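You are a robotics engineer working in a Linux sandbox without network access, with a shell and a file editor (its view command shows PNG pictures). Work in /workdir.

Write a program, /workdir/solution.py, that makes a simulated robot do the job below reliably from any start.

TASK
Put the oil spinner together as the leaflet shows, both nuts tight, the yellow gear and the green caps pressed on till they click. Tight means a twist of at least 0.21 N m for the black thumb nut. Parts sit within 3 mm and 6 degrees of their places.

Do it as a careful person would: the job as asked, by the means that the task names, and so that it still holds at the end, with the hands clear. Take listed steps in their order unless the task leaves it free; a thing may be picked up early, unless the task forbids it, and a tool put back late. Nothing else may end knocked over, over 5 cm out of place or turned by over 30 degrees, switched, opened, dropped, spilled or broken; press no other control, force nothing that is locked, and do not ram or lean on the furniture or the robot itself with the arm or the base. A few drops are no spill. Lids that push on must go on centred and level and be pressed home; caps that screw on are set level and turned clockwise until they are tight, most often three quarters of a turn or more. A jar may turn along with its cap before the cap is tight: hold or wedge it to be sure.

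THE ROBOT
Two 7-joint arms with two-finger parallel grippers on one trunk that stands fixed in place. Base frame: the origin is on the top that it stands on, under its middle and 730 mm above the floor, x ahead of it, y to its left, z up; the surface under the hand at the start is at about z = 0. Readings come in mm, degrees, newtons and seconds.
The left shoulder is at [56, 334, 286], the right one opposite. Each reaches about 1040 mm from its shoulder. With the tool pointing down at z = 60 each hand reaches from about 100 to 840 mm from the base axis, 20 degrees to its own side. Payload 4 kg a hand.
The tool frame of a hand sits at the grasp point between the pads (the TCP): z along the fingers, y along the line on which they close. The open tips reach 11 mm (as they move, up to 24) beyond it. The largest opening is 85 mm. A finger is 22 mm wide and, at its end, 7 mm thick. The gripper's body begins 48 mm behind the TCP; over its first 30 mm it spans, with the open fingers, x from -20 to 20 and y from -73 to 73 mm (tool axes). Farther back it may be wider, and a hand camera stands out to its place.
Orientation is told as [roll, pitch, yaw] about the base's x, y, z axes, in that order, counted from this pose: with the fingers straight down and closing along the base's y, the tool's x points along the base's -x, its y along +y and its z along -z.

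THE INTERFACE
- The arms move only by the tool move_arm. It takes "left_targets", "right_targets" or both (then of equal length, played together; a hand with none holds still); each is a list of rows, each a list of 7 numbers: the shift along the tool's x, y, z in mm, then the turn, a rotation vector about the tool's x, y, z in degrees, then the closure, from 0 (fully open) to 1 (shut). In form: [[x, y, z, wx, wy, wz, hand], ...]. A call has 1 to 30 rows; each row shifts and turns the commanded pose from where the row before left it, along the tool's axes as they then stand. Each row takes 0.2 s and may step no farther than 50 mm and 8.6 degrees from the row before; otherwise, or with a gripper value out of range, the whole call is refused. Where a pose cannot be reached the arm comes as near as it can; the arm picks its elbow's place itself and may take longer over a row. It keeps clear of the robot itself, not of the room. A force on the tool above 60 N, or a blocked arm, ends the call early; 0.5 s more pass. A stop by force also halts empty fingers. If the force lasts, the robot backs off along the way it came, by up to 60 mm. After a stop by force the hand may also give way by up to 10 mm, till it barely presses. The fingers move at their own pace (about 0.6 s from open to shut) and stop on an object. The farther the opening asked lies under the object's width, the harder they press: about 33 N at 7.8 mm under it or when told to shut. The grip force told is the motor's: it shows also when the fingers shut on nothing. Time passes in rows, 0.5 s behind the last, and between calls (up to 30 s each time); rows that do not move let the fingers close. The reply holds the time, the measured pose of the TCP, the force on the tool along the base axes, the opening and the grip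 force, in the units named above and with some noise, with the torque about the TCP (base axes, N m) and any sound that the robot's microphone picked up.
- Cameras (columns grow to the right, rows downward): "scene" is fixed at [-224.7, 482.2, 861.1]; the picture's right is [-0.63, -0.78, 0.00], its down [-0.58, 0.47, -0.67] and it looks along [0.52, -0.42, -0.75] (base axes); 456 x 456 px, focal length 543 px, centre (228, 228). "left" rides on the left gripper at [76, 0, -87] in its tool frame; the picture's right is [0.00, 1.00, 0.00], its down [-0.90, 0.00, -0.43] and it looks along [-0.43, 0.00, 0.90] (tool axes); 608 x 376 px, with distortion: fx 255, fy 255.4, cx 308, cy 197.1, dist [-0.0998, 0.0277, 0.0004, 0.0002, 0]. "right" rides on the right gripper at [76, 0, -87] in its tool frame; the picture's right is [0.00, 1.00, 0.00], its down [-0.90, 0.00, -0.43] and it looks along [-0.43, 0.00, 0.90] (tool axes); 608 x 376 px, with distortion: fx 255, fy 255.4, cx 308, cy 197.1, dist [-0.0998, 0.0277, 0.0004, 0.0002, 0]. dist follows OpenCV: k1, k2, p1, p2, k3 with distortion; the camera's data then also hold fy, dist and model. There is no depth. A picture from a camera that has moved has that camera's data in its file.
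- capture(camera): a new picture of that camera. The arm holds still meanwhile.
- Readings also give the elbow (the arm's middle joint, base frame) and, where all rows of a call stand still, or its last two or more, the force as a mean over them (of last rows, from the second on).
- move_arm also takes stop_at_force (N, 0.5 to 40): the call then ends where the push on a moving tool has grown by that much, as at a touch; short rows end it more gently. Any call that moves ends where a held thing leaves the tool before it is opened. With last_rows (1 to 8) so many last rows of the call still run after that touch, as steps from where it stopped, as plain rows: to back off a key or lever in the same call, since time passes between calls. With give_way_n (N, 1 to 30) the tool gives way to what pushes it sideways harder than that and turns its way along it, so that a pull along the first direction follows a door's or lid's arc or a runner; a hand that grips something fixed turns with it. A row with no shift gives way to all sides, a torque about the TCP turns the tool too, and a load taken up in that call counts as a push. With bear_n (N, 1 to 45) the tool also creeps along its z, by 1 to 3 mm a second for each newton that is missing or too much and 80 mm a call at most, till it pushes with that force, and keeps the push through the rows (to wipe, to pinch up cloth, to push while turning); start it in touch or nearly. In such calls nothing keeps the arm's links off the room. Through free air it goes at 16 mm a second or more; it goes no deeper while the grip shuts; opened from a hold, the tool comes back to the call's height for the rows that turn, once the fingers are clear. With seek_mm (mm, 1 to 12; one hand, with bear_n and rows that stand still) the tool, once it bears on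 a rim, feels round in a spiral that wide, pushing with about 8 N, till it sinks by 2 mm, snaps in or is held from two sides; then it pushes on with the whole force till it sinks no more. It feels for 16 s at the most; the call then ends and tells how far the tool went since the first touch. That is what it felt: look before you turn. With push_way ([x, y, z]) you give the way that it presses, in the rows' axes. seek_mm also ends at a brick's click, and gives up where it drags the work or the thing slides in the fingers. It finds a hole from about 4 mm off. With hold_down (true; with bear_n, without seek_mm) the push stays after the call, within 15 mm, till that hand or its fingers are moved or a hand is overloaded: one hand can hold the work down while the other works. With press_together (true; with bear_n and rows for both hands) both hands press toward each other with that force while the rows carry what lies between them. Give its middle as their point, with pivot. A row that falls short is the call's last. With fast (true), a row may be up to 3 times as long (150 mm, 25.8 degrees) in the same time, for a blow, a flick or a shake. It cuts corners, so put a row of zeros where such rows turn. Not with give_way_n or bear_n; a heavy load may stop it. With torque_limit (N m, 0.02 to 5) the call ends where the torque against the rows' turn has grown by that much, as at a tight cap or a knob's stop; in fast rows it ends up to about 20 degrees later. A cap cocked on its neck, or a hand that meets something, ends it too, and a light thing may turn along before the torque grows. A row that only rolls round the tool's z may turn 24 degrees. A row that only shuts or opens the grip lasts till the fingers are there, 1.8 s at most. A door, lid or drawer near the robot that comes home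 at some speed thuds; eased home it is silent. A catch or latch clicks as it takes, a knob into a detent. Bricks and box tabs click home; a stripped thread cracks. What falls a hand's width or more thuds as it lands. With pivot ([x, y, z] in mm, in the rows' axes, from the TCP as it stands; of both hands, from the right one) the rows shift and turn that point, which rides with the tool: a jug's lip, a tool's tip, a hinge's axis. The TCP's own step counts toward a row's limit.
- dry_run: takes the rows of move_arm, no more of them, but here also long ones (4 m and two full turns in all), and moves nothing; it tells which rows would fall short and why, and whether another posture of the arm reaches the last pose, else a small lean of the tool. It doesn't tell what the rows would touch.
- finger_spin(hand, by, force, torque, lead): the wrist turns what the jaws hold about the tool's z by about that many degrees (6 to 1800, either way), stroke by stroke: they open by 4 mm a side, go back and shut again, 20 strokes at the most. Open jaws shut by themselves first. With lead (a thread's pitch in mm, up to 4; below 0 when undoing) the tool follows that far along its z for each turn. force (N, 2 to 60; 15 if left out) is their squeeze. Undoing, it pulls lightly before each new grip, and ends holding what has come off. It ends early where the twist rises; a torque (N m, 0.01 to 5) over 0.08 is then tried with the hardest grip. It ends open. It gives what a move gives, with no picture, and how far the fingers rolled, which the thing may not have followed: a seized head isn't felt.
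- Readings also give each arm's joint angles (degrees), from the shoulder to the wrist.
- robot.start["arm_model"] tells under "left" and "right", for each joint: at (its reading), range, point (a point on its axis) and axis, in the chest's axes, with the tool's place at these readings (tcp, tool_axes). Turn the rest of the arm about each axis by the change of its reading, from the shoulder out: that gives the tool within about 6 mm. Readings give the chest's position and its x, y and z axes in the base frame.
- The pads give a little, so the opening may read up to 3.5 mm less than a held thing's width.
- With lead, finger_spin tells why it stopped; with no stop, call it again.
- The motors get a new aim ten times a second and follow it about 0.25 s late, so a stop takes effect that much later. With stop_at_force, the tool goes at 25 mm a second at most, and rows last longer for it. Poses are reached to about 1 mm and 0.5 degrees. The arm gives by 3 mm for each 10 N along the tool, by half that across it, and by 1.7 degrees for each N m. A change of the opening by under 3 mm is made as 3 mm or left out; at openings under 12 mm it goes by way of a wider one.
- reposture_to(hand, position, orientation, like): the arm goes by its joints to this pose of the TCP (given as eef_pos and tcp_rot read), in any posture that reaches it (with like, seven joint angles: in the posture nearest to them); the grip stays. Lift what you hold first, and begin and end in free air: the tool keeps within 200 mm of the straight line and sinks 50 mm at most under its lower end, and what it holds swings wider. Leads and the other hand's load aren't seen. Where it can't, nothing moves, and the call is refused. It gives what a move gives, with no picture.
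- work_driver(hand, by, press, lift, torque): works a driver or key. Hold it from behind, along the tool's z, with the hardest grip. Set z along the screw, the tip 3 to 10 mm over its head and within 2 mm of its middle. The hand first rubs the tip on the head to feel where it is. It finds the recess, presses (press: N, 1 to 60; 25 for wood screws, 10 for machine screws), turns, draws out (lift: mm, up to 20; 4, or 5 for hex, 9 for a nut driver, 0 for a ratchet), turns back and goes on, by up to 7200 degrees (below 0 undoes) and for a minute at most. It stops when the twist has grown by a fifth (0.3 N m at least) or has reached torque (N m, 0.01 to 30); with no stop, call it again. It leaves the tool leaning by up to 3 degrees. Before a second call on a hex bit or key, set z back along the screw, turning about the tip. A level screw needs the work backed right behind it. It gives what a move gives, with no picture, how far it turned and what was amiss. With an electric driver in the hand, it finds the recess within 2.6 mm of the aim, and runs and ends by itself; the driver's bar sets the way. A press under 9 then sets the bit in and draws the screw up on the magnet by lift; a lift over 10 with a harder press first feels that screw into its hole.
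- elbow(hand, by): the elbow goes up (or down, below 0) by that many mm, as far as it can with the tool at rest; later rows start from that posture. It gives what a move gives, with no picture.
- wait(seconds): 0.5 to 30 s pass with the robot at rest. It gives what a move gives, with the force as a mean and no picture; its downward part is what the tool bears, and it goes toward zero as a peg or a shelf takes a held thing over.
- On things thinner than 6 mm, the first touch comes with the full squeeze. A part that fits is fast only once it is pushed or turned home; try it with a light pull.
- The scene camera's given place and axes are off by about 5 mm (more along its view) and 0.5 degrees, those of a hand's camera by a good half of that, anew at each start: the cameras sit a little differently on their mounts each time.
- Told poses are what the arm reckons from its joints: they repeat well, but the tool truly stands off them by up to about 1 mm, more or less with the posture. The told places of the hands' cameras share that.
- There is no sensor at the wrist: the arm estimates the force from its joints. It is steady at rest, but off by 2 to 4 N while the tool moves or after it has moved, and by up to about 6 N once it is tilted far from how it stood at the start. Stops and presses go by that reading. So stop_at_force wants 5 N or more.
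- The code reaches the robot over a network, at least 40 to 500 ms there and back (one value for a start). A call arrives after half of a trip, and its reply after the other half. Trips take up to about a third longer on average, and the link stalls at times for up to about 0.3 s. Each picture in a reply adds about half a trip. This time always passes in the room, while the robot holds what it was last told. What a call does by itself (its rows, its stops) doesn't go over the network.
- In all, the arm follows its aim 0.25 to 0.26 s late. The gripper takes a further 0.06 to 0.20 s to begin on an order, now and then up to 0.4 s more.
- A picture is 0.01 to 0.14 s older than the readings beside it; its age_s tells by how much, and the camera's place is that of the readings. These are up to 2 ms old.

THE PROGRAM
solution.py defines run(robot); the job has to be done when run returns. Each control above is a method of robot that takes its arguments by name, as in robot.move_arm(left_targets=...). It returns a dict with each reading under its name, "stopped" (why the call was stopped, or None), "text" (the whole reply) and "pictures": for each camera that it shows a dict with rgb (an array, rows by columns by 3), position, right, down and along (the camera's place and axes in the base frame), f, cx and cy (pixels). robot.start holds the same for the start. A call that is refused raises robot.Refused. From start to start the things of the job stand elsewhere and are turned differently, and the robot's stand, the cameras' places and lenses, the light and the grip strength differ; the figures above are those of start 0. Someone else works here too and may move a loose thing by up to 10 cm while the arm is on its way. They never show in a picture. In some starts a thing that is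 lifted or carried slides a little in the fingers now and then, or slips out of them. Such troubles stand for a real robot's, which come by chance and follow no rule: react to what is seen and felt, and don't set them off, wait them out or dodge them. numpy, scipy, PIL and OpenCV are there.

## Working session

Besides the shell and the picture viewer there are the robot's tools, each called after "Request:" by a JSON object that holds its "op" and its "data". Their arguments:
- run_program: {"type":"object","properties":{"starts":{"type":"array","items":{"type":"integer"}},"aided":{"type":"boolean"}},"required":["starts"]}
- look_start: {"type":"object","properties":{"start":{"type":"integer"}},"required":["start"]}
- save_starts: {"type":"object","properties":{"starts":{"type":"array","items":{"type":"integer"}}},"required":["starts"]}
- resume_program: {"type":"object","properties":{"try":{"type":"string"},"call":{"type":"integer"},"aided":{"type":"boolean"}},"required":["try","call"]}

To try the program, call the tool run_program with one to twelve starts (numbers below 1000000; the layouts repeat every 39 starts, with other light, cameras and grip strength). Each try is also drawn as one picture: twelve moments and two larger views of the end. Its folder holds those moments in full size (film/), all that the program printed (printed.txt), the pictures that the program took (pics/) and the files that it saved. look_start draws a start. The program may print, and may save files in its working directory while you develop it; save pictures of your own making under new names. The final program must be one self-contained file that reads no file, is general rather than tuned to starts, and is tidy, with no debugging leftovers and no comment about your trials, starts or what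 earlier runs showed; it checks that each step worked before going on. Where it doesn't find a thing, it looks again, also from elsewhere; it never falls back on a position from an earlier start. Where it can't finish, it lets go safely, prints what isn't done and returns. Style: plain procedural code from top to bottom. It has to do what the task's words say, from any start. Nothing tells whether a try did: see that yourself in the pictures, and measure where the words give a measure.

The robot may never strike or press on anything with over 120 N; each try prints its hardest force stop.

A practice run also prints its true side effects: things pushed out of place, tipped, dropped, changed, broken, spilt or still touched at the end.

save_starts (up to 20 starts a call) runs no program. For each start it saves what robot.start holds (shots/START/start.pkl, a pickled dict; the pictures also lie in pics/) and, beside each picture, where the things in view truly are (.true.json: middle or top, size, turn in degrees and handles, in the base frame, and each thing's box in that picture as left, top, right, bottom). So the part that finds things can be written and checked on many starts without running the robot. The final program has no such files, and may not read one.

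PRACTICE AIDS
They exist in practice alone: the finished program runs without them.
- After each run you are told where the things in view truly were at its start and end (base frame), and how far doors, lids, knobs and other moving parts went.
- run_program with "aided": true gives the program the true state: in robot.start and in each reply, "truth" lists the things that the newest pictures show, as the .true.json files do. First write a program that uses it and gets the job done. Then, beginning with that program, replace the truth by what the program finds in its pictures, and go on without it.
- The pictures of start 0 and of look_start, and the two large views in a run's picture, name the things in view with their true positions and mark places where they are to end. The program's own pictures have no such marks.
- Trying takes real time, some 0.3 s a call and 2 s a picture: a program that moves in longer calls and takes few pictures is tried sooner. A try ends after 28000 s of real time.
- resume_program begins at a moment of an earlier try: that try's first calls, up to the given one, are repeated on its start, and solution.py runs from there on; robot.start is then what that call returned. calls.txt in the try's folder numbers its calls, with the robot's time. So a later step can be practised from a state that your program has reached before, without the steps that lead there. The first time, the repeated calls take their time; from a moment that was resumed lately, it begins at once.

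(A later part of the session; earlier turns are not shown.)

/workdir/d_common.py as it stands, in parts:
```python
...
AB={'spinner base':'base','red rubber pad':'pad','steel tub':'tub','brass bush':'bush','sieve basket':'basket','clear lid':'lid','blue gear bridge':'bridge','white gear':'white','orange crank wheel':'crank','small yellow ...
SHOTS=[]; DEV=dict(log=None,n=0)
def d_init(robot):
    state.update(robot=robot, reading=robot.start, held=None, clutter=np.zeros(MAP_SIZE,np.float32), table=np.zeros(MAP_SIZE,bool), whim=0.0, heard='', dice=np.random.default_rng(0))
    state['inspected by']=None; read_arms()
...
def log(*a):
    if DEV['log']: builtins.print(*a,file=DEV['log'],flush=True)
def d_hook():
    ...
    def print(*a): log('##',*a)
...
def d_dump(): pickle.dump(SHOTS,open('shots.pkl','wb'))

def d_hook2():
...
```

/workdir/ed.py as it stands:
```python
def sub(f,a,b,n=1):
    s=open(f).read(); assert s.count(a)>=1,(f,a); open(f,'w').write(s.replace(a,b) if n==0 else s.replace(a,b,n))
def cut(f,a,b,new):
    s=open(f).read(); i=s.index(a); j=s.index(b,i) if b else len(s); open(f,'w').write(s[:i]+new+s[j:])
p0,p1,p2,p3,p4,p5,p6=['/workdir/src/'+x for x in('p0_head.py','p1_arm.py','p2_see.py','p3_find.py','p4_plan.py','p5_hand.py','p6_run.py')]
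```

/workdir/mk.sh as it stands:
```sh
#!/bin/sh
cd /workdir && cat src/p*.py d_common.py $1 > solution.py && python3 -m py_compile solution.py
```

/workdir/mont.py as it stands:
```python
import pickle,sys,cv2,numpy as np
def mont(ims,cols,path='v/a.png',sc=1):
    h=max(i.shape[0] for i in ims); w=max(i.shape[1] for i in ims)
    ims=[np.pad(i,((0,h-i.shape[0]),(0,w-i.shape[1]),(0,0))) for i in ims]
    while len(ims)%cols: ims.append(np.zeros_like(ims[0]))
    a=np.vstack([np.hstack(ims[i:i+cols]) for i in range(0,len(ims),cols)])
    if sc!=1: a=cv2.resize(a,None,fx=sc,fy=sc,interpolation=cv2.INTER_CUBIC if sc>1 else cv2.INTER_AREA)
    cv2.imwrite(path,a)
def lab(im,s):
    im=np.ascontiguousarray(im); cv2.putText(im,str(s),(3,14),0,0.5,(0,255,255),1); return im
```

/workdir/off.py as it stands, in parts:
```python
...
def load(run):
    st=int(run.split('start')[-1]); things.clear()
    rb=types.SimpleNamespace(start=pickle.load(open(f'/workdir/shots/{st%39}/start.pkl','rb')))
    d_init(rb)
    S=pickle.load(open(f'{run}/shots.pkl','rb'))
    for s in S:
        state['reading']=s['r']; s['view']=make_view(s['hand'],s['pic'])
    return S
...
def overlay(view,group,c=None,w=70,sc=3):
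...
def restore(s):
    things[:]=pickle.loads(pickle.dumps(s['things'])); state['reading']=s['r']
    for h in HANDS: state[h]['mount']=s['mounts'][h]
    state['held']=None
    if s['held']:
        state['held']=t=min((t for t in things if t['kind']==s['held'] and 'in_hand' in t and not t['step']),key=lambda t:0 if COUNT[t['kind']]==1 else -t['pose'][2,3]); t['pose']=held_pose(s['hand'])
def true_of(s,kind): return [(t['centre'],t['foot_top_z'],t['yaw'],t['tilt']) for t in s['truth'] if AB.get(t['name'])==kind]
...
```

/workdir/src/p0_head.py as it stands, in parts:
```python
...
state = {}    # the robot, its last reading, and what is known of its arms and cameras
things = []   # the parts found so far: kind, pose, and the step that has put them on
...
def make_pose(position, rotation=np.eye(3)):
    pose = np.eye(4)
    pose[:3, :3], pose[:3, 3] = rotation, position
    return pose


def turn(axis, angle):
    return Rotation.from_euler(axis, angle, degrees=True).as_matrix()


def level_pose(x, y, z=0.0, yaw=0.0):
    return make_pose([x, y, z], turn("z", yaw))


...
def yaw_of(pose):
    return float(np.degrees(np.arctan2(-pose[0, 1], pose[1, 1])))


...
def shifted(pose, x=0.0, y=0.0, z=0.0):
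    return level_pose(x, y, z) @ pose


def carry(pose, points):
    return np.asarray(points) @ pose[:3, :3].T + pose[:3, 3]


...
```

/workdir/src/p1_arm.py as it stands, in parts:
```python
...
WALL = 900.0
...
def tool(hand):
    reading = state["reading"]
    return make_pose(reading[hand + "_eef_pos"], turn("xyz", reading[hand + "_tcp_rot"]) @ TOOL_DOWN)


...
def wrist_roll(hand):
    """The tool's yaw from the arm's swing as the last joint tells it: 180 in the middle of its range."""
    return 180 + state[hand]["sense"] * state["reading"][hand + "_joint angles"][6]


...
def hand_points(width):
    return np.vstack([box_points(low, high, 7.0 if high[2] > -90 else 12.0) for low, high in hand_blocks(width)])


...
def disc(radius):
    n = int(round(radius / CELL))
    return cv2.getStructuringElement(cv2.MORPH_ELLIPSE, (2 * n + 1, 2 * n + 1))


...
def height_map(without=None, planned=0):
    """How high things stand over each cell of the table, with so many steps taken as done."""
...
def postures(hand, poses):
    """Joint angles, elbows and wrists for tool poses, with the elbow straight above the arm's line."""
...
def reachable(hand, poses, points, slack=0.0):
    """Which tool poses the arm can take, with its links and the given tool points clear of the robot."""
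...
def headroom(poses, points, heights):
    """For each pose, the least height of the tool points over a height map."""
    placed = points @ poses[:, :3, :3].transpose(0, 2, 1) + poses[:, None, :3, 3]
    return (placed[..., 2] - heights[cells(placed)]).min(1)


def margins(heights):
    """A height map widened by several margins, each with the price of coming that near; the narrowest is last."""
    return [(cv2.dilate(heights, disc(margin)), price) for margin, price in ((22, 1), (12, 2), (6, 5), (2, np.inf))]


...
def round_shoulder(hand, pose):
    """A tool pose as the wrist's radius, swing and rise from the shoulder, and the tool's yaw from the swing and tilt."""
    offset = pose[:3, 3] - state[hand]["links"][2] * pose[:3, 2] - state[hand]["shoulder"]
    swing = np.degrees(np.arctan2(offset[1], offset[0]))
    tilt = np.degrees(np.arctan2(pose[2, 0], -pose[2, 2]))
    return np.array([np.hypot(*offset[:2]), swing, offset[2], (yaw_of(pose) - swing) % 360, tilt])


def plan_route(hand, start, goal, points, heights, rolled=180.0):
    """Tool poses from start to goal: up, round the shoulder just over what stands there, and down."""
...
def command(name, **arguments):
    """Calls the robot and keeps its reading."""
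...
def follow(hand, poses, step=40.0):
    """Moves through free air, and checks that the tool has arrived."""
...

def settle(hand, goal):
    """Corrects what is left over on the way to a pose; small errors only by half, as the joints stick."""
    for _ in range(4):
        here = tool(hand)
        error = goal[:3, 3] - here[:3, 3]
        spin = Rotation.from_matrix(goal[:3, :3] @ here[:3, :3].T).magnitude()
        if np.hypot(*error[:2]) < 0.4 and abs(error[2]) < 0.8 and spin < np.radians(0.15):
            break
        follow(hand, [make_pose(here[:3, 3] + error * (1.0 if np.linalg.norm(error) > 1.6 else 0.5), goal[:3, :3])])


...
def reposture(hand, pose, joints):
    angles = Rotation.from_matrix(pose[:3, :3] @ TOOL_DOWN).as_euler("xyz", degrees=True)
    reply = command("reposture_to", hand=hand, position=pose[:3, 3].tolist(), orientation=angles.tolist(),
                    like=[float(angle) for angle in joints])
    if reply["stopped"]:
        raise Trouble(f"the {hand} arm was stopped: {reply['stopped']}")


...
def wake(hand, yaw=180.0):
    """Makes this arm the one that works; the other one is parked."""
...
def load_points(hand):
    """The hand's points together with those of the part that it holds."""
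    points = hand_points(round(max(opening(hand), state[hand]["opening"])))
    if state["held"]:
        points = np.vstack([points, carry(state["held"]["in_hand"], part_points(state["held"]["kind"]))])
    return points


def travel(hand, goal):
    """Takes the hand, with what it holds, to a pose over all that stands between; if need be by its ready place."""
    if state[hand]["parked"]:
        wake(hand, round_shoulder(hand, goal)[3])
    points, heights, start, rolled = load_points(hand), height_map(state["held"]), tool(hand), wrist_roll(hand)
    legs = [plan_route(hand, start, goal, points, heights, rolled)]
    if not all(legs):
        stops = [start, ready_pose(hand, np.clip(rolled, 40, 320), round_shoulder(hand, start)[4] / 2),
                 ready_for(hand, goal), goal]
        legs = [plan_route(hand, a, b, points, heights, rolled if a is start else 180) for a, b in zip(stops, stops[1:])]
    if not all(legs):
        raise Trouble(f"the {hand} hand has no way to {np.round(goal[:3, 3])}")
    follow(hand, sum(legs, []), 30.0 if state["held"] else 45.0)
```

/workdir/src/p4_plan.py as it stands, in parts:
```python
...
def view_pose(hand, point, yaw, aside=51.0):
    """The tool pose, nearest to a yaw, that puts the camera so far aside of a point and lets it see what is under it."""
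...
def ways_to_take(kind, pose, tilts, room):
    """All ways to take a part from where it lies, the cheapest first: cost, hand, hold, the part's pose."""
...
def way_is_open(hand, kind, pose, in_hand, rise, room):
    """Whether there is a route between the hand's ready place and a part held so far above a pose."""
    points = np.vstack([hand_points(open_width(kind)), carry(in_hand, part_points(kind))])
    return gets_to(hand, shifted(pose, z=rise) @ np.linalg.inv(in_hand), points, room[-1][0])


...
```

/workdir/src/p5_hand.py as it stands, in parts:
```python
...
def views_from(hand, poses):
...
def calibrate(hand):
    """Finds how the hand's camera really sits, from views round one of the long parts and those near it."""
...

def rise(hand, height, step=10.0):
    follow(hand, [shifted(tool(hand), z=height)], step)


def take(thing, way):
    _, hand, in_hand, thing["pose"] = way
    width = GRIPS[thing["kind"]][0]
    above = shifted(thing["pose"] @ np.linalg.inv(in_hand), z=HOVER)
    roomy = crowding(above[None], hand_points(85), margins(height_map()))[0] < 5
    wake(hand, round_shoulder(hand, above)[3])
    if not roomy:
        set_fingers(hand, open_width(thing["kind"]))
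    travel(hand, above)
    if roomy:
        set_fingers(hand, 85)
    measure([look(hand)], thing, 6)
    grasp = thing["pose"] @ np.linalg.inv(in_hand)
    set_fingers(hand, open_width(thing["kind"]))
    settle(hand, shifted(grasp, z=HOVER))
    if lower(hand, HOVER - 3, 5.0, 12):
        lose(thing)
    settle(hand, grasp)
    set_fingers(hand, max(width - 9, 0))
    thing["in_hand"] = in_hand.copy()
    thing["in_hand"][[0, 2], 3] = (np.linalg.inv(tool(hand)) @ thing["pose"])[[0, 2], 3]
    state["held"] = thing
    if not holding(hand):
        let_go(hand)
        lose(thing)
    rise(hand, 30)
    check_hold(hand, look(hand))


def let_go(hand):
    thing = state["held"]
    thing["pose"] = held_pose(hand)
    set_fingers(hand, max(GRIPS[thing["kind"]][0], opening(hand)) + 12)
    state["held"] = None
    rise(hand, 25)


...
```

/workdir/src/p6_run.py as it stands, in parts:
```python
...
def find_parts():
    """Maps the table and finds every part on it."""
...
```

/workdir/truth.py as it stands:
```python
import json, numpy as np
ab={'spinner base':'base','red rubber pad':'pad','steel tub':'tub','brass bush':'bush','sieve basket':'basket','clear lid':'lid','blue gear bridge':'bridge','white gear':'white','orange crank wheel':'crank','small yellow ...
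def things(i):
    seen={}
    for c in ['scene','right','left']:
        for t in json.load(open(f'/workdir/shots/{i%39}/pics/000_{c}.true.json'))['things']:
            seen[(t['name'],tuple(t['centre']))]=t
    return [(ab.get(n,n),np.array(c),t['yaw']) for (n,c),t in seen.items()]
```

```bash
cd /workdir && python3 rep.py 023 | cut -c1-200
```

```text
===== 023_start3
   6 LOCATE crank 0.32 [311.0, -31.0, -0.0] -178 [([314.0, -31.0], 0.0, -178.0, 0)]
   29 pad 164 t295 follow/travel l [359.9, -43.2, 51.9] op 47.3 0.2 z=29.7 ['stopped in row 12 (left hand): the held thing left the tool; the commanded pose is now the measured one
   30 ## red pad: the left hand did not arrive (stopped in row 12 (left hand): the held thing left the tool; the commanded pose is now the measured one)
   32 LOCATE pad 0.82 [328.0, -103.0, -0.0] 0 [([328.0, -104.0], 0.0, -79.0, 0)]
   52 hold tub:l0 true [-0.2, 0.4, 2.8] 1 used [0.0, 0.0, 0.0] sup 0.6
   54 hold tub:l0 true [-0.1, 1.2, 9.7] 1 used [0.7, 0.0, 7.7] sup 0.59
   215 ## The oil spinner is together.
   bri:l2 pad:l0 pad:l0 tub:l0 bus:l8/t20 bus:l4/t8 bas:l0 lid:l0 bri:l0 nut:l1 nut:l8/t20 nut:l0 yel:l0 whi:l0 cra:l2 cap:r2 cap:r1
===== 023_start5
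   34 hold pad:r11/t8 true [-0.4, -0.3, 0.9] 0 used [-1.7, -0.0, 2.6] sup 0.53
   36 hold pad:r11/t8 true [0.8, -0.1, -2.8] 0 used [0.0, 0.0, 0.0] sup 0.6
   53 tub 244 t455 slide_on/put_on l [331.5, 279.5, 100.4] op 4.4 35.6 z=23.6 ['the left tool went since the first touch: [-5.5, -2.7, 0.0]']
   61 ## brass bush: the brass bush is not where it was
   62 LOCATE bush 0.81 [119.0, 56.0, -0.0] 0 [([118.0, 55.0], 0.0, 177.0, 0)]
   139 nut 508 t1020 slide_on/put_on l [310.3, 189.0, 170.0] op 30.0 31.0 z=141.8 ['the left tool went since the first touch: [-2.7, 0.4, -12.4]', 'stopped in row 2 (left hand): it 
   155 yellow 548 t1248 slide_on/put_on l [294.3, 338.2, 163.6] op 22.5 38.7 z=135.6 ['the left tool went since the first touch: [-3.3, 0.9, -13.8]', 'stopped in row 2 (left hand): it 
   200 hold cap:l1 true [-3.4, 0.4, -29.3] 5 used [0.0, 0.0, 0.0] sup 0.35
   205 HOME cap False 141.5 [(0.2, [0.5, 0.6, 0.4]), (0.19, [-1.1, 0.3, 7.3]), (0.22, [-0.1, 0.3, 12.4])] col 0.27 [([298.0, 310.0], 197.0, 89.0, 5)]
   206 ## green cap: the green cap is not where it was
   208 HOME cap False 141.5 [(0.19, [0.5, 0.2, 0.1]), (0.2, [0.0, 1.0, 8.4]), (0.22, [0.1, -0.1, 12.0])] col 0.26 [([298.0, 319.0], 146.0, 73.0, 87)]
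   209 LOCATE cap 0.16 [632.0, 529.0, -0.0] 0 [([298.0, 319.0], 146.0, 73.0, 87)]
   210 LOCATE cap 0.68 [299.0, 318.0, 146.0] 0 [([298.0, 319.0], 146.0, 73.0, 87)]
   216 hold cap:l11 true [0.0, -0.4, 0.2] 89 used [0.0, 0.0, 0.0] sup 0.64
   218 hold cap:l11 true [0.2, -0.3, -0.4] 88 used [0.0, 0.0, 0.0] sup 0.71
   221 cap 850 t1766 slide_on/put_on l [287.4, 311.1, 184.3] op 15.5 27.6 z=155.3 ['the left tool went since the first touch: [-13.0, 3.8, -2.6]']
   225 HOME cap False 155.2 [(0.2, [-1.2, -0.1, 0.8]), (0.23, [1.0, 0.8, 7.0]), (0.28, [-0.5, 0.3, 11.6])] col 0.24 [([287.0, 307.0], 143.0, 5.0, 90)]
   226 ## green cap: the green cap is not where it was
   228 HOME cap False 155.2 [(0.24, [-0.8, 0.1, 0.7]), (0.23, [0.7, 1.2, 6.8]), (0.27, [-0.4, 0.4, 12.2])] col 0.23 [([287.0, 307.0], 143.0, 5.0, 90)]
   229 LOCATE cap 0.16 [640.0, 533.0, -0.0] 0 [([287.0, 307.0], 143.0, 5.0, 90)]
   230 LOCATE cap 0.25 [270.0, 302.0, 102.0] 0 [([287.0, 307.0], 143.0, 5.0, 90)]
   231 LOCATE cap 0.15 [270.0, 302.0, 102.0] 0 [([287.0, 307.0], 143.0, 5.0, 90)]
   232 ## green cap: the green cap cannot be found
   234 HOME cap False 101.5 [(0.23, [-1.3, 0.3, 1.0]), (0.28, [-0.8, 0.6, 9.6]), (0.3, [-0.5, 0.6, 11.6])] col 0.24 [([287.0, 307.0], 143.0, 5.0, 90)]
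   235 LOCATE cap 0.86 [287.0, 308.0, 146.0] 0 [([287.0, 307.0], 143.0, 5.0, 90)]
   241 ## green cap: the green cap is not where it was
   243 HOME cap False 146.0 [(0.23, [-0.8, -0.1, 1.0]), (0.21, [1.3, 0.5, 6.9]), (0.22, [-0.3, -0.4, 11.7])] col 0.24 [([287.0, 304.0], 143.0, -1.0, 90)]
   244 LOCATE cap 0.13 [289.0, 304.0, 146.0] -150 [([287.0, 304.0], 143.0, -1.0, 90)]
   245 LOCATE cap 0.26 [271.0, 299.0, 102.0] 0 [([287.0, 304.0], 143.0, -1.0, 90)]
   246 LOCATE cap 0.15 [275.0, 299.0, 102.0] 0 [([287.0, 304.0], 143.0, -1.0, 90)]
   247 ## green cap: the green cap cannot be found
   249 HOME cap False 101.5 [(0.25, [-0.8, -0.4, 0.4]), (0.22, [1.3, 0.4, 6.6]), (0.24, [-0.3, 0.3, 11.7])] col 0.21 [([287.0, 304.0], 143.0, -1.0, 90)]
   250 LOCATE cap 0.14 [275.0, 299.0, 102.0] 0 [([287.0, 304.0], 143.0, -1.0, 90)]
   251 LOCATE cap 0.30 [271.0, 295.0, 102.0] 0 [([287.0, 304.0], 143.0, -1.0, 90)]
   252 LOCATE cap 0.17 [269.0, 305.0, 102.0] 0 [([287.0, 304.0], 143.0, -1.0, 90)]
   253 ## green cap: the green cap cannot be found
   255 HOME cap False 101.5 [(0.22, [-0.9, 0.0, 1.3]), (0.21, [-1.6, -0.4, 5.5]), (0.24, [0.0, -0.9, 12.8])] col 0.25 [([287.0, 304.0], 143.0, -1.0, 90)]
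   256 LOCATE cap 0.16 [633.0, 527.0, -0.0] 0 [([287.0, 304.0], 143.0, -1.0, 90)]
   257 LOCATE cap 0.27 [271.0, 296.0, 102.0] 0 [([287.0, 304.0], 143.0, -1.0, 90)]
   258 LOCATE cap 0.14 [271.0, 296.0, 102.0] 0 [([287.0, 304.0], 143.0, -1.0, 90)]
   259 ## green cap: the green cap cannot be found
   261 HOME cap False 101.5 [(0.22, [-0.7, -0.2, 0.7]), (0.22, [1.3, -0.4, 7.6]), (0.27, [0.2, -0.8, 12.5])] col 0.23 [([287.0, 304.0], 143.0, -1.0, 90)]
   262 LOCATE cap 0.15 [271.0, 296.0, 102.0] 0 [([287.0, 304.0], 143.0, -1.0, 90)]
   263 LOCATE cap 0.27 [271.0, 295.0, 102.0] 0 [([287.0, 304.0], 143.0, -1.0, 90)]
   264 LOCATE cap 0.14 [271.0, 295.0, 102.0] 0 [([287.0, 304.0], 143.0, -1.0, 90)]
   265 ## green cap: the green cap cannot be found
   266 ## Not put on: green cap, green cap
   bri:l4 nut:r9/t20 pad:r11/t8 tub:l0 bus:l4/t8 bus:r14/t8 bas:l0 lid:l0 bri:l1 nut:l0 nut:l9 yel:l0 whi:r6 cra:r2 cap:l8/t20 cap:l1 cap:l11 cap:r13/t10
===== 023_start6
   61 basket 241 t406 follow/travel l [393.9, 200.5, 130.0] op 0.0 23.7 z=33.9 ['stopped in row 5 (left hand): the held thing left the tool; the commanded pose is now the measured one
   62 ## sieve basket: the left hand did not arrive (stopped in row 5 (left hand): the held thing left the tool; the commanded pose is now the measured one)
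   64 LOCATE basket 0.81 [462.0, 203.0, 0.0] 0 [([462.0, 204.0], 0.0, 89.0, 0)]
   114 nut 410 t664 slide_on/put_on r [338.1, -31.1, 171.0] op 27.9 18.4 z=143.1 ['the right tool went since the first touch: [-0.1, -0.7, -9.8]', 'stopped in row 2 (right hand): it
   146 yellow 486 t1150 slide_on/put_on r [244.5, -25.5, 164.2] op 22.5 26.4 z=136.1 ['the right tool went since the first touch: [-1.7, -2.7, -13.9]', 'stopped in row 2 (right hand): 
   201 hold cap:l1 true [0.2, 0.5, 0.1] 1 used [0.0, 0.0, 0.0] sup 0
   202 ## green cap: the green cap has slipped from the fingers
   204 LOCATE cap 0.79 [406.0, 223.0, 0.0] 0 [([407.0, 224.0], -3.0, -33.0, 88)]
   211 hold cap:l2 true [-0.6, -0.0, 2.5] 91 used [0.0, 0.0, 0.0] sup 0.31
   212 ## green cap: the green cap has shifted in the fingers
   221 hold cap:l2 true [-5.8, 0.6, 0.6] 91 used [0.0, 0.0, 0.0] sup 0.27
   222 ## green cap: the green cap has shifted in the fingers
   228 ## green cap: the green cap is not where it was
   229 LOCATE cap 0.90 [380.0, 174.0, 0.0] 0 [([379.0, 174.0], -2.0, -12.0, 90)]
   236 ## green cap: the green cap is not where it was
   237 LOCATE cap 0.86 [381.0, 172.0, -0.0] 0 [([380.0, 172.0], -3.0, -9.0, 88)]
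   244 hold cap:l2 true [3.1, 0.6, 3.2] 90 used [0.0, 0.0, 0.0] sup 0.35
   246 hold cap:l2 true [3.2, 0.3, 3.7] 91 used [0.1, 0.0, 4.4] sup 0.51
   249 cap 823 t1660 slide_on/put_on l [158.7, -18.4, 185.9] op 18.1 33.2 z=152.4 ['the left tool went since the first touch: [-6.2, 2.2, -3.2]', 'stopped in row 2 (left hand): it s
   253 HOME cap False 146.5 [(0.24, [-0.8, -0.7, 1.1]), (0.23, [-0.7, -0.2, 4.1]), (0.2, [-0.4, 0.5, 12.0])] col 0.31 [([161.0, -19.0], 164.0, 176.0, 91)]
   254 ## green cap: the green cap is not where it was
   256 HOME cap False 146.5 [(0.27, [-0.8, -0.3, 0.7]), (0.25, [-0.6, -0.7, 5.3]), (0.22, [-0.7, 0.5, 11.8])] col 0.30 [([155.0, -20.0], 148.0, 176.0, 91)]
   257 LOCATE cap 0.71 [156.0, -20.0, 146.0] 0 [([155.0, -20.0], 148.0, 176.0, 91)]
   264 hold cap:r7 true [1.8, -0.4, -2.4] 91 used [0.0, 0.0, 0.0] sup 0.44
   266 hold cap:r7 true [2.5, -1.1, -2.6] 91 used [0.0, 0.0, 0.0] sup 0.42
   271 HOME cap False 152.8 [(0.27, [-0.1, -0.6, -0.1]), (0.25, [0.0, -0.6, 6.7]), (0.25, [-0.1, 0.4, 11.8])] col 0.21 [([162.0, -19.0], 171.0, -19.0, 91)]
   272 ## green cap: the green cap is not where it was
   274 HOME cap False 152.8 [(0.26, [-0.4, -0.0, -0.9]), (0.26, [-0.4, 0.2, 6.2]), (0.33, [-0.9, -0.2, 13.3])] col 0.26 [([157.0, -10.0], 144.0, 135.0, 90)]
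   275 LOCATE cap 0.79 [158.0, -9.0, 146.0] 0 [([157.0, -10.0], 144.0, 135.0, 90)]
   281 ## green cap: the green cap is not where it was
   282 ## Not put on: green cap
   pad:l0 tub:r0 bus:l4 bas:l0 bas:l0 lid:r1 bri:r8 nut:r1 nut:r0 yel:r1 whi:r8/t20 whi:r0 cra:l1 cap:l1 cap:l1 cap:l2 cap:l2 cap:l1 cap:l2 cap:l2 cap:r7 cap:r26/t40
===== 023_start7
   64 basket 284 t513 slide_on/put_on l [219.6, 179.0, 145.2] op 7.7 31.1 z=49.8 ['the left tool went since the first touch: [1.0, -2.9, -18.2]', 'stopped in row 2 (left hand): it san
   89 hold bri:r6 true [0.1, -0.2, 11.2] 3 used [-0.8, -0.2, 3.8] sup 0.65
   119 ## thumb nut: the left hand did not arrive (out of reach)
   123 ## thumb nut: the left hand did not arrive (out of reach)
   127 ## thumb nut: the left hand did not arrive (out of reach)
   131 ## thumb nut: the left hand did not arrive (out of reach)
   135 ## thumb nut: the left hand did not arrive (out of reach)
   139 ## thumb nut: the left hand did not arrive (out of reach)
   143 ## thumb nut: the left hand did not arrive (out of reach)
   147 ## thumb nut: the left hand did not arrive (out of reach)
   148 ## Not put on: thumb nut, yellow gear, white gear, crank wheel, green cap, green cap
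   pad:r4/t8 tub:r0 bus:r1 bas:l1 lid:l0 bri:r6 nut:l6/t10 nut:l0 nut:l0 nut:l0 nut:l0 nut:l0 nut:l0 nut:l0 nut:l0 nut:l0
===== 023_start8
   33 hold tub:l0 true [1.6, 1.6, 2.8] 1 used [0.0, 0.0, 0.0] sup 0.6
   45 bush 180 t309 follow/rise l [482.8, -29.4, 56.3] op 13.0 0.1 z=29.8 ['stopped in row 3 (left hand): the held thing left the tool; the commanded pose is now the measured one']
   46 ## brass bush: the left hand did not arrive (stopped in row 3 (left hand): the held thing left the tool; the commanded pose is now the measured one)
   48 LOCATE bush 0.80 [483.0, -29.0, -0.0] 0 [([483.0, -30.0], 0.0, 150.0, 0)]
   87 lid 336 t562 slide_on/put_on r [253.4, 77.2, 128.4] op 29.5 37.0 z=92.5 ['the right tool went since the first touch: [3.1, 0.5, -3.2]']
   138 yellow 486 t1127 follow/travel l [307.8, -51.1, 158.1] op 13.0 0.1 z=129.7 ['heard: thud', 'stopped in row 15 (left hand): the held thing left the tool; the commanded pose is no
   139 ## yellow gear: the left hand did not arrive (stopped in row 15 (left hand): the held thing left the tool; the commanded pose is now the measured one)
   141 LOCATE yellow 0.67 [314.0, -76.0, -0.0] 0 [([314.0, -78.0], 0.0, 104.0, 0)]
   150 hold yel:l1 true [0.7, -0.5, 0.7] 1 used [0.0, 0.0, 0.0] sup 0.44
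   153 yellow 535 t1197 slide_on/put_on l [250.4, 75.5, 164.6] op 21.6 42.1 z=136.6 ['the left tool went since the first touch: [0.0, -1.3, -13.7]', 'stopped in row 2 (left hand): it s
   176 crank 598 t1285 follow/travel l [399.5, -129.7, 51.8] op 53.3 0.0 z=31.2 ['stopped in row 7 (left hand): the held thing left the tool; the commanded pose is now the measured on
   177 ## crank wheel: the left hand did not arrive (stopped in row 7 (left hand): the held thing left the tool; the commanded pose is now the measured one)
   179 LOCATE crank 0.48 [388.0, -171.0, -0.0] 49 [([388.0, -172.0], 0.0, 49.0, 0)]
   219 ## The oil spinner is together.
   pad:l0 tub:l0 bus:l2 bus:l2 bas:l0 lid:r1 bri:r8 nut:l1 nut:l3 yel:l0 yel:l1 whi:l1 cra:l0 cra:l1 cap:l1 cap:l2
===== 023_start9
   40 hold tub:l0 true [2.6, -1.5, 1.1] 0 used [0.0, 0.0, 0.0] sup 0.56
   42 hold tub:l0 true [3.8, -1.1, 1.1] 1 used [0.0, 0.0, 0.0] sup 0.54
   45 tub 179 t315 slide_on/put_on l [216.9, 643.0, 100.4] op 1.9 28.2 z=24.1 ['the left tool went since the first touch: [-2.0, -2.4, -15.9]', 'stopped in row 2 (left hand): it sa
   54 hold bus:r0 true [-6.0, 1.0, 0.3] 0 used [-0.7, -0.3, 3.1] sup 0.46
   116 nut 380 t638 slide_on/put_on l [270.9, 705.5, 169.6] op 27.7 31.4 z=141.2 ['the left tool went since the first touch: [-1.1, -2.1, -12.3]', 'stopped in row 2 (left hand): it 
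   132 nut 421 t872 slide_on/put_on l [294.6, 464.8, 168.6] op 27.7 29.8 z=140.9 ['the left tool went since the first touch: [-1.9, -1.3, -12.5]', 'stopped in row 2 (left hand): it 
   143 hold yel:r0 true [-5.5, 0.6, -0.0] 0 used [0.0, 0.0, 0.0] sup 0.45
   155 yellow 488 t1166 slide_on/put_on l [280.1, 616.5, 163.4] op 22.0 28.6 z=135.5 ['the left tool went since the first touch: [-3.1, -0.2, -13.9]', 'stopped in row 2 (left hand): it
   170 white 526 t1225 slide_on/put_on l [284.2, 583.5, 158.3] op 33.4 32.0 z=132.9 ['the left tool went since the first touch: [-0.2, -1.6, -17.5]', 'stopped in row 2 (left hand): it
   203 cap 614 t1354 slide_on/put_on l [284.0, 584.3, 175.2] op 15.2 28.4 z=145.9 ['the left tool went since the first touch: [-1.4, -2.2, -13.2]', 'heard: snap', 'stopped in row 2 
   221 ## The oil spinner is together.
   bri:l2 pad:l0 tub:l0 bus:r0 bus:l1 bas:l0 lid:l0 bri:l0 nut:l0 nut:l1 yel:r0 yel:l1 whi:l4 cra:l13/t30 cra:l0 cap:l2 cap:l4
```

```bash
cd /workdir && sed -n 190,205p runs/023_start5/log.txt | cut -c1-230; echo; sed -n 112,123p runs/023_start7/log.txt | cut -c1-420; echo; sed -n 196,203p runs/023_start6/log.txt | cut -c1-230; cat > t6.py <<'P'
exec(open('off.py').read())
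S=load('runs/023_start5')
ims=[]
for i,s in enumerate(S):
    if s['held']=='cap' and len(ims)<4:
        restore(s); t=state['held']; print(i,s['n'],s['tag'],true_of(s,'cap'),t['pose'][:3,3])
        ims.append(overlay(s['view'],[t],c=np.array([308,240]),w=100,sc=2))
mont(ims,4)
P
python3 t6.py
```

```text
     true-believed cap [1.1 0.5 0.2] tilt 1
     seen-believed [(0.64, [-0.1, 0.2, 1.0]), (0.67, [-1.0, 0.2, 2.7]), (0.66, [-1.9, 0.2, 4.2])] used [0. 0. 0.]
656 t1423 lower/set_down l [184.8, 596.1, 31.5] F [-0.2, 0.5, -0.5] op 15.5 29.7 z=-0.1 ['stopped in row 15 (left hand): FORCE']
657 t1424 set_fingers/let_go l [184.8, 596.0, 31.5] F [-0.3, 0.4, -0.9] op 27.5 0.0 z=-0.1 
   INSPECT left [([298.7, 309.7], -83.8, 0.54), ([299.5, 308.2], -83.73, 0.59)]
TAKE cap left cost 1.9 tilt 0
678 t1456 lower/take l [181.1, 589.2, 32.2] F [-0.1, -1.4, -0.3] op 30.4 0.0  
683 t1460 set_fingers/take l [181.1, 588.2, 28.7] F [-1.7, -1.2, -0.7] op 15.5 31.1  
     true-believed cap [-0.5  0.1  0.3] tilt 0
     seen-believed [(0.76, [-0.7, 0.2, 0.3]), (0.77, [-1.4, 0.2, 1.5]), (0.76, [-2.2, 0.2, 2.9])] used [0. 0. 0.]
     true-believed cap [ -3.4   0.4 -29.3] tilt 5
     seen-believed [(0.35, [-0.3, -0.0, -0.1]), (0.31, [-0.6, 0.0, 3.2]), (0.28, [0.1, -0.0, 8.1])] used [0. 0. 0.]
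693 t1477 lower/slide_on l [299.3, 308.0, 170.2] F [-0.9, -0.9, 3.3] op 14.1 25.6 z=141.5 
694 t1480 lower/put_on l [299.2, 308.0, 170.2] F [-0.9, -1.0, 1.6] op 14.1 26.0 z=141.5 ['stopped in row 14 (left hand): FORCE']
695 t1481 set_fingers/let_go l [299.2, 308.0, 170.1] F [-0.6, -0.6, 0.3] op 28.3 0.1 z=141.4 
   INSPECT left [([298.7, 309.7], -83.77, 0.58), ([299.4, 308.1], -83.73, 0.59)]

440 t848 screw_down/put_on l [307.7, 200.5, 166.4] F [2.3, 2.4, -1.1] op 44.9 0.1  ['fingers rolled: 960.0', 'strokes: 6']
441 t907 screw_down/put_on l [307.6, 200.1, 164.6] F [1.1, 1.1, 0.4] op 44.9 0.1  ['fingers rolled: 720.0', 'strokes: 5']
442 t963 screw_down/put_on l [308.0, 199.4, 163.6] F [2.1, 1.3, -0.6] op 44.9 0.1  ['fingers rolled: 515.0', 'strokes: 5', 'stopped: the twist at the wrist rose to the torque asked for']
   INSPECT left [([190.0, 177.2], -169.1, 0.68), ([188.8, 177.7], -169.08, 0.58)]
   HOME nut True 134.0 [(0.58, [-0.6, -0.4, 1.1]), (0.59, [-0.8, -0.4, 1.7]), (0.2, [-0.4, 0.9, 10.2])] col 0.81 [([308.0, 200.0], 134.0, -63.0, 0)]
== STEP nut
TAKE nut left cost 0.2 tilt 0
458 t997 follow/travel l [301.1, 567.8, 99.1] F [1.8, 0.5, -0.3] op 84.7 0.1  ['left hand out of reach, approached as far as the arm can: row 14 (row 14: joint 1 at its end (1 is at the shoulder); short by 21.0 mm and 3.0 degrees)']
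## thumb nut: the left hand did not arrive (out of reach)
== STEP nut
TAKE nut left cost 0.4 tilt 0
461 t1004 follow/travel l [294.7, 577.7, 145.5] F [-0.2, 1.0, -1.2] op 84.7 0.1  ['left hand out of reach, approached as far as the arm can: row 3 (row 3: joint 1 at its end (1 is at the shoulder); short by 13.0 mm and 5.0 degrees)']

   HOME cap True 147.0 [(0.81, [-0.0, -0.0, -0.2]), (0.81, [-0.0, 0.0, -0.0]), (0.5, [0.0, -1.1, 8.2])] col 0.80 [([215.0, -23.0], 147.0, -54.0, 0)]
== STEP cap
TAKE cap left cost 1.7 tilt 0
644 t1396 lower/take l [398.2, 212.1, 32.0] F [-0.3, 0.9, -2.0] op 30.4 0.0  
649 t1402 set_fingers/take l [398.1, 212.3, 29.3] F [-0.9, 0.5, -0.5] op 15.5 24.4  
     true-believed cap [0.2 0.5 0.1] tilt 1
     seen-believed [] used [0. 0. 0.]
## green cap: the green cap has slipped from the fingers
98 654 take [([179.0, 460.0, 39.0], [30.0, 48.0], -134.0, 1), ([382.0, 125.0, 9.0], [0.0, 18.0], 173.0, 0)] [178.08 459.43  30.5 ]
102 685 take [([181.0, 588.0, 39.0], [30.0, 48.0], -135.0, 0), ([382.0, 125.0, 9.0], [0.0, 18.0], 173.0, 0)] [181.15 588.5   30.3 ]
103 688 bring_over [([298.0, 310.0, 207.0], [197.0, 216.0], 89.0, 5), ([382.0, 125.0, 9.0], [0.0, 18.0], 173.0, 0)] [299.4  307.03 167.7 ]
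134 841 take [([299.0, 320.0, 185.0], [176.0, 195.0], 28.0, 89), ([382.0, 125.0, 9.0], [0.0, 18.0], 173.0, 0)] [298.62 319.91 176.2 ]
```

View /workdir/v/a.png

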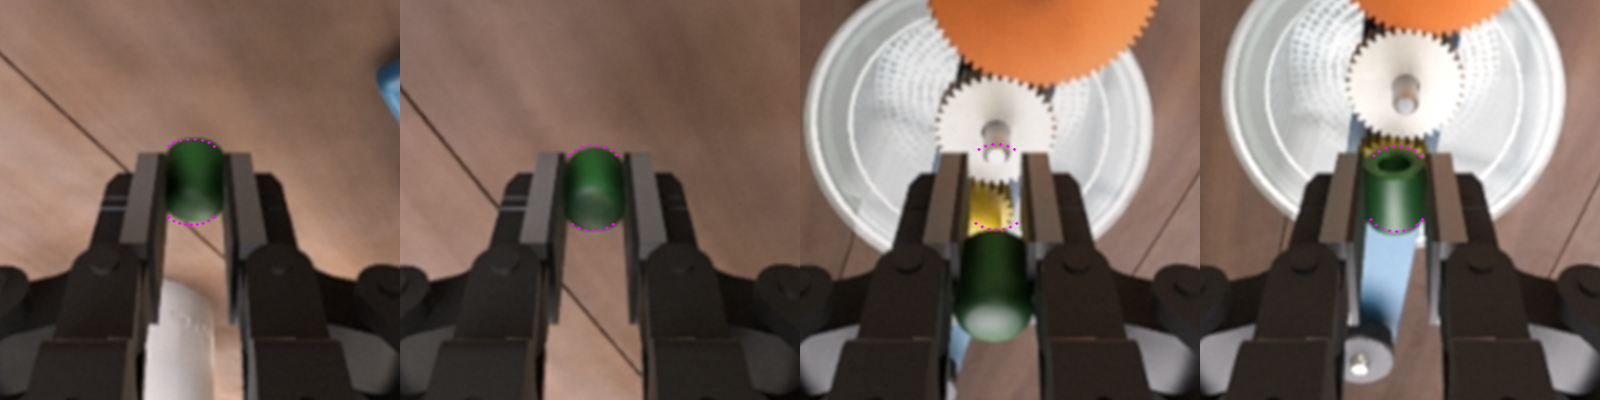

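```bash
cd /workdir && ls runs/023_start5 | head; sed -n 683,692p runs/023_start5/calls.txt | cut -c1-400; cat > t6.py <<'P'
exec(open('off.py').read())
S=load('runs/023_start5')
restore(S[102]); h='left'; t=state['held']
a=tool(h); state['reading']=S[103]['r']; b=tool(h); state['reading']=S[102]['r']
state[h]['opening']=7
R=plan_route(h,a,b,load_points(h),height_map(t),wrist_roll(h))
for p in R[::2]: print(p[:3,3].round(),round(yaw_of(p)),end=' | ')
print([(t['kind'],t['pose'][:3,3].round().tolist()) for t in things])
P
python3 t6.py
```

```text
calls.txt
film
film.png
log.txt
pics
printed.txt
shots.pkl
solution.py
683 1460.5 s move_arm
684 1461.7 s move_arm
685 1461.8 s capture
686 1466.4 s move_arm
687 1469.2 s move_arm
688 1469.3 s capture
689 1470.2 s move_arm
690 1471.0 s move_arm
691 1471.8 s move_arm
692 1472.6 s move_arm
[181. 588.  59.] -120 | [194. 592.  59.] -124 | [223. 598.  59.] -132 | [254. 601.  59.] -140 | [286. 600.  59.] -148 | [313. 591.  59.] -155 | [329. 569.  59.] -163 | [344. 547.  59.] -171 | [358. 524.  59.] -179 | [369. 500.  59.] 173 | [378. 476.  79.] 166 | [386. 451. 104.] 158 | [391. 426. 129.] 150 | [392. 400. 157.] 142 | [372. 372. 185.] 134 | [350. 347. 203.] 127 | [326. 326. 205.] 119 | [301. 308. 205.] 111 | [299. 308. 196.] 111 | [('base', [299.0, 310.0, -0.0]), ('bridge', [299.0, 308.0, 122.0]), ('lid', [296.0, 339.0, 92.0]), ('basket', [296.0, 339.0, 50.0]), ('tub', [296.0, 339.0, 24.0]), ('pad', [296.0, 339.0, 14.0]), ('crank', [305.0, 257.0, 134.0]), ('white', [300.0, 307.0, 134.0]), ('bush', [296.0, 339.0, 40.0]), ('yellow', [296.0, 337.0, 135.0]), ('nut', [286.0, 430.0, 134.0]), ('nut', [312.0, 189.0, 134.0]), ('cap', [181.0, 588.0, 30.0]), ('cap', [382.0, 129.0, -0.0])]
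```

```bash
cd /workdir && cat > t6.py <<'P'
exec(open('off.py').read())
S=load('runs/023_start7')
for s in S[55:]: 
    h=s['hand']; state['reading']=s['r']; print(s['n'],s['tag'],h,s['r'][h+'_eef_pos'],s['r'][h+'_joint angles'],postures(h,tool(h)[None])[0][0].round())
m=state['robot'].start['arm_model']
print(m['left']['range'],m['right']['range'],state['left']['shoulder'],state['right']['shoulder'])
print(S[-1]['r']['left_joint angles'])
P
python3 t6.py | cut -c1-200
```

```text
347 views_from right [193.3, 152.3, 214.6] [59.5, 32.7, -24.6, 82.5, 14.0, 67.9, 14.9] [75. 30.  0. 83. -0. 67. 26.]
351 take right [430.5, 210.0, 75.4] [52.2, 59.9, -8.4, 51.6, 7.6, 68.9, 28.2] [56. 59.  0. 52. -0. 69. 32.]
358 take right [428.5, 212.4, 55.8] [52.6, 61.2, -8.3, 52.5, 7.9, 66.6, 27.7] [56. 61.  0. 53.  0. 66. 32.]
360 bring_over right [160.1, 171.0, 188.6] [83.2, 33.0, 7.8, 83.7, -4.9, 63.6, -63.3] [ 79.  33.   0.  83.  -0.  63. -67.]
372 views_from right [183.4, 201.6, 215.4] [87.2, 36.7, 19.0, 73.0, -11.7, 72.3, -147.1] [  77.   36.    0.   73.    0.   71. -156.]
378 views_from right [194.1, 152.3, 215.0] [67.1, 30.9, -11.5, 82.8, 6.3, 66.9, 21.4] [74. 30.  0. 83. -0. 67. 27.]
384 take left [486.8, 353.6, 80.5] [-8.3, 29.9, -3.2, 117.9, -4.7, 22.9, -155.1] [  -6.   30.    0.  118.   -9.   23. -151.]
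397 take left [486.1, 355.7, 59.5] [-8.3, 32.7, -2.7, 118.7, -6.8, 19.6, -152.9] [  -6.   33.    0.  119.  -11.   20. -149.]
409 views_from left [253.2, 215.4, 214.7] [-23.8, -5.4, -48.6, 128.5, -5.3, 55.1, 57.3] [ 30.  -5.  -0. 130.  -0.  55.  49.]
414 views_from left [262.2, 166.8, 214.8] [-22.9, 4.3, -63.4, 123.5, 4.5, 54.6, -144.2] [  39.    0.    0.  125.   -0.   55. -140.]
418 take left [443.5, 372.1, 78.4] [-20.4, 32.2, -19.5, 115.3, 18.1, 35.6, -41.5] [ -6.  30.   0. 116.   0.  34. -24.]
431 take left [444.5, 372.9, 58.2] [-18.7, 34.4, -17.1, 116.4, 18.8, 31.8, -42.4] [ -6.  33.   0. 117.   0.  30. -25.]
434 bring_over left [308.3, 200.0, 190.3] [-16.0, 10.0, -48.6, 123.8, 9.7, 49.9, -4.1] [ 28.   6.   0. 125.  -0.  49.   7.]
450 views_from left [253.4, 215.5, 214.8] [-49.6, -10.7, -67.4, 128.1, -12.1, 56.8, 68.3] [ 30.  -4.  -0. 129.  -0.  55.  49.]
457 views_from left [263.4, 165.3, 215.0] [-78.7, -4.7, -110.0, 123.3, -5.2, 55.0, -129.3] [  39.    1.    0.  125.    0.   54. -140.]
[[-175.0, 175.0], [-126.0, 126.0], [-175.0, 175.0], [2.0, 145.0], [-175.0, 175.0], [-117.0, 117.0], [-175.0, 175.0]] [[-175.0, 175.0], [-126.0, 126.0], [-175.0, 175.0], [2.0, 145.0], [-175.0, 175.0], 
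[-78.7, -4.7, -110.0, 123.3, -5.2, 55.0, -129.3]
```

```bash
cd /workdir && cat > t6.py <<'P'
exec(open('off.py').read())
def fk(h,j):
    m=state['robot'].start['arm_model'][h]; T=np.eye(4)
    for a,at,p,ax in zip(j,m['at'],m['point'],m['axis']):
        R=Rotation.from_rotvec(np.array(ax)*(a-at),degrees=True).as_matrix(); T=T@make_pose(np.array(p)-R@p,R)
    return carry(T,m['tcp'])+state['robot'].start['chest position']
for run in sorted(glob.glob('runs/02[23]*')):
  S=load(run); n=0
  for s in S:
    h=s['hand']; state['reading']=s['r']; j=np.array(s['r'][h+'_joint angles']); k=postures(h,tool(h)[None])[0][0]
    if abs(j[2])>40:
        P=np.array([fk(h,j+t*(k-j)) for t in np.linspace(0,1,11)])-fk(h,j)
        print(run[5:],s['n'],s['tag'],h[0],j.round(),'dev xy %.0f zmin %.0f'%(np.hypot(P[:,0],P[:,1]).max(),P[:,2].min()))
P
python3 t6.py | awk 'NR%3==0' | cut -c1-150 | head -50
```

```text
022_start3 14 views_from l [ -2.  18.  52.  92. -14.  77. 155.] dev xy 2 zmin -9
023_start3 615 bring_over l [ 78.  12.  50. 122. -12.  51. -83.] dev xy 3 zmin -5
023_start5 516 views_from l [-48.  30. -91. 120.  33.  65. 115.] dev xy 28 zmin -35
023_start5 774 views_from l [ -4.  13. -42.  96.   9.  75.  75.] dev xy 1 zmin -5
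023_start5 1209 views_from l [ -52.   10.   41.   98.   -7.   75. -137.] dev xy 2 zmin -3
023_start5 1387 views_from r [-61.  16.  40.  92. -10.  76.  66.] dev xy 2 zmin -5
023_start7 258 views_from l [   1.   -2.  -42.  127.   -2.   55. -143.] dev xy 2 zmin 0
023_start7 297 views_from l [ -46.  -12.  -77.  126.  -15.   58. -124.] dev xy 2 zmin 0
023_start7 318 bring_over l [ -93.    3. -134.  132.    4.   50.    6.] dev xy 12 zmin -10
023_start7 409 views_from l [-24.  -5. -49. 128.  -5.  55.  57.] dev xy 1 zmin 0
023_start7 450 views_from l [-50. -11. -67. 128. -12.  57.  68.] dev xy 1 zmin 0
023_start8 61 views_from r [-141.  -46. -118.   53.  -40.   98.  -75.] dev xy 160 zmin -0
023_start8 463 views_from l [-28.  37. -92. 116.  39.  70. 110.] dev xy 37 zmin -41
```

```bash
cd /workdir && cp -r src src_old2 && python3 - <<'P'
from ed import *
sub(p1,'''def travel(hand, goal):''','''def unwind(hand):
    """Where the upper arm has stood upright, the joints at its ends are wound up against each other: sets them straight."""
    if abs(state["reading"][hand + "_joint angles"][2]) > 45:
        heights = height_map(state["held"])
        near = cv2.dilate(heights * (heights < WALL), disc(30))
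        rise(hand, max(1, 50 - headroom(tool(hand)[None], load_points(hand), near)[0]), 25.0)
        reposture(hand, tool(hand), postures(hand, tool(hand)[None])[0][0])


def travel(hand, goal):''')
sub(p1,'''        wake(hand, round_shoulder(hand, goal)[3])
''','''        wake(hand, round_shoulder(hand, goal)[3])
    unwind(hand)
''')
cut(p5,'def rise(','def take(','')
sub(p1,'def settle(','''def rise(hand, height, step=10.0):
    follow(hand, [shifted(tool(hand), z=height)], step)


def settle(''')
P
cat > x4.py <<'P'
def run(robot):
    d_hook(); d_hook2(); things.clear(); d_init(robot); state['mapped']=False
    rng=np.random.default_rng(int(abs(robot.start['left_eef_pos'][0])*10))
    try:
        find_parts()
        for thing in [t for t in things if t['kind'] in ('cap','yellow','nut','bush','white','crank')]:
            try:
                room=margins(height_map(thing))
                ways=[w for w in ways_to_take(thing['kind'],thing['pose'],(-25,25),room) if way_is_open(w[1],thing['kind'],w[3],w[2],30,room)]
                if not ways: continue
                h=ways[0][1]; calibrate(h); take(thing,ways[0])
                T=tool(h); t0=round_shoulder(h,T)[4]
                follow(h,[shifted(T,z=60)])
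                G=shifted(T,z=rng.uniform(20,70))@make_pose([0,0,0],turn('y',-np.sign(t0)*rng.uniform(45,80)))
                if not reachable(h,G[None],hand_points(30),1.0)[0]: G=shifted(T,z=120)
                follow(h,[G]); let_go(h); command('wait',seconds=3)
                thing['pose']=level_pose(*thing['pose'][:2,3])
                v=views_from(h,[view_pose(h,np.append(thing['pose'][:2,3],250),yaw_of(tool(h)))])
                c=[t for t in DEV['last']['truth'] if AB.get(t['name'])==thing['kind']]
                t=min(c,key=lambda t:np.hypot(*(t['centre'][:2]-thing['pose'][:2,3])))
                thing['pose']=level_pose(*t['centre'][:2]); log('## DROPPED',thing['kind'],t,len(SHOTS))
                for hh in (75,150):
                    n=len(SHOTS)
                    views_from(h,[view_pose(h,np.append(thing['pose'][:2,3],hh),yaw_of(tool(h))+y,100) for y in (0,120,240)])
                    for s in SHOTS[n:]: s['tag']='close'; s['of']=(things.index(thing) if 0 else [x is thing for x in things].index(True),hh,t)
            except Trouble as e:
                log('##',e); state['held']=None
    except Exception as e:
        import traceback; log('CRASH',traceback.format_exc()[-900:])
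    finally: d_dump()
P
./mk.sh x4.py
```

```text
(no output)
```

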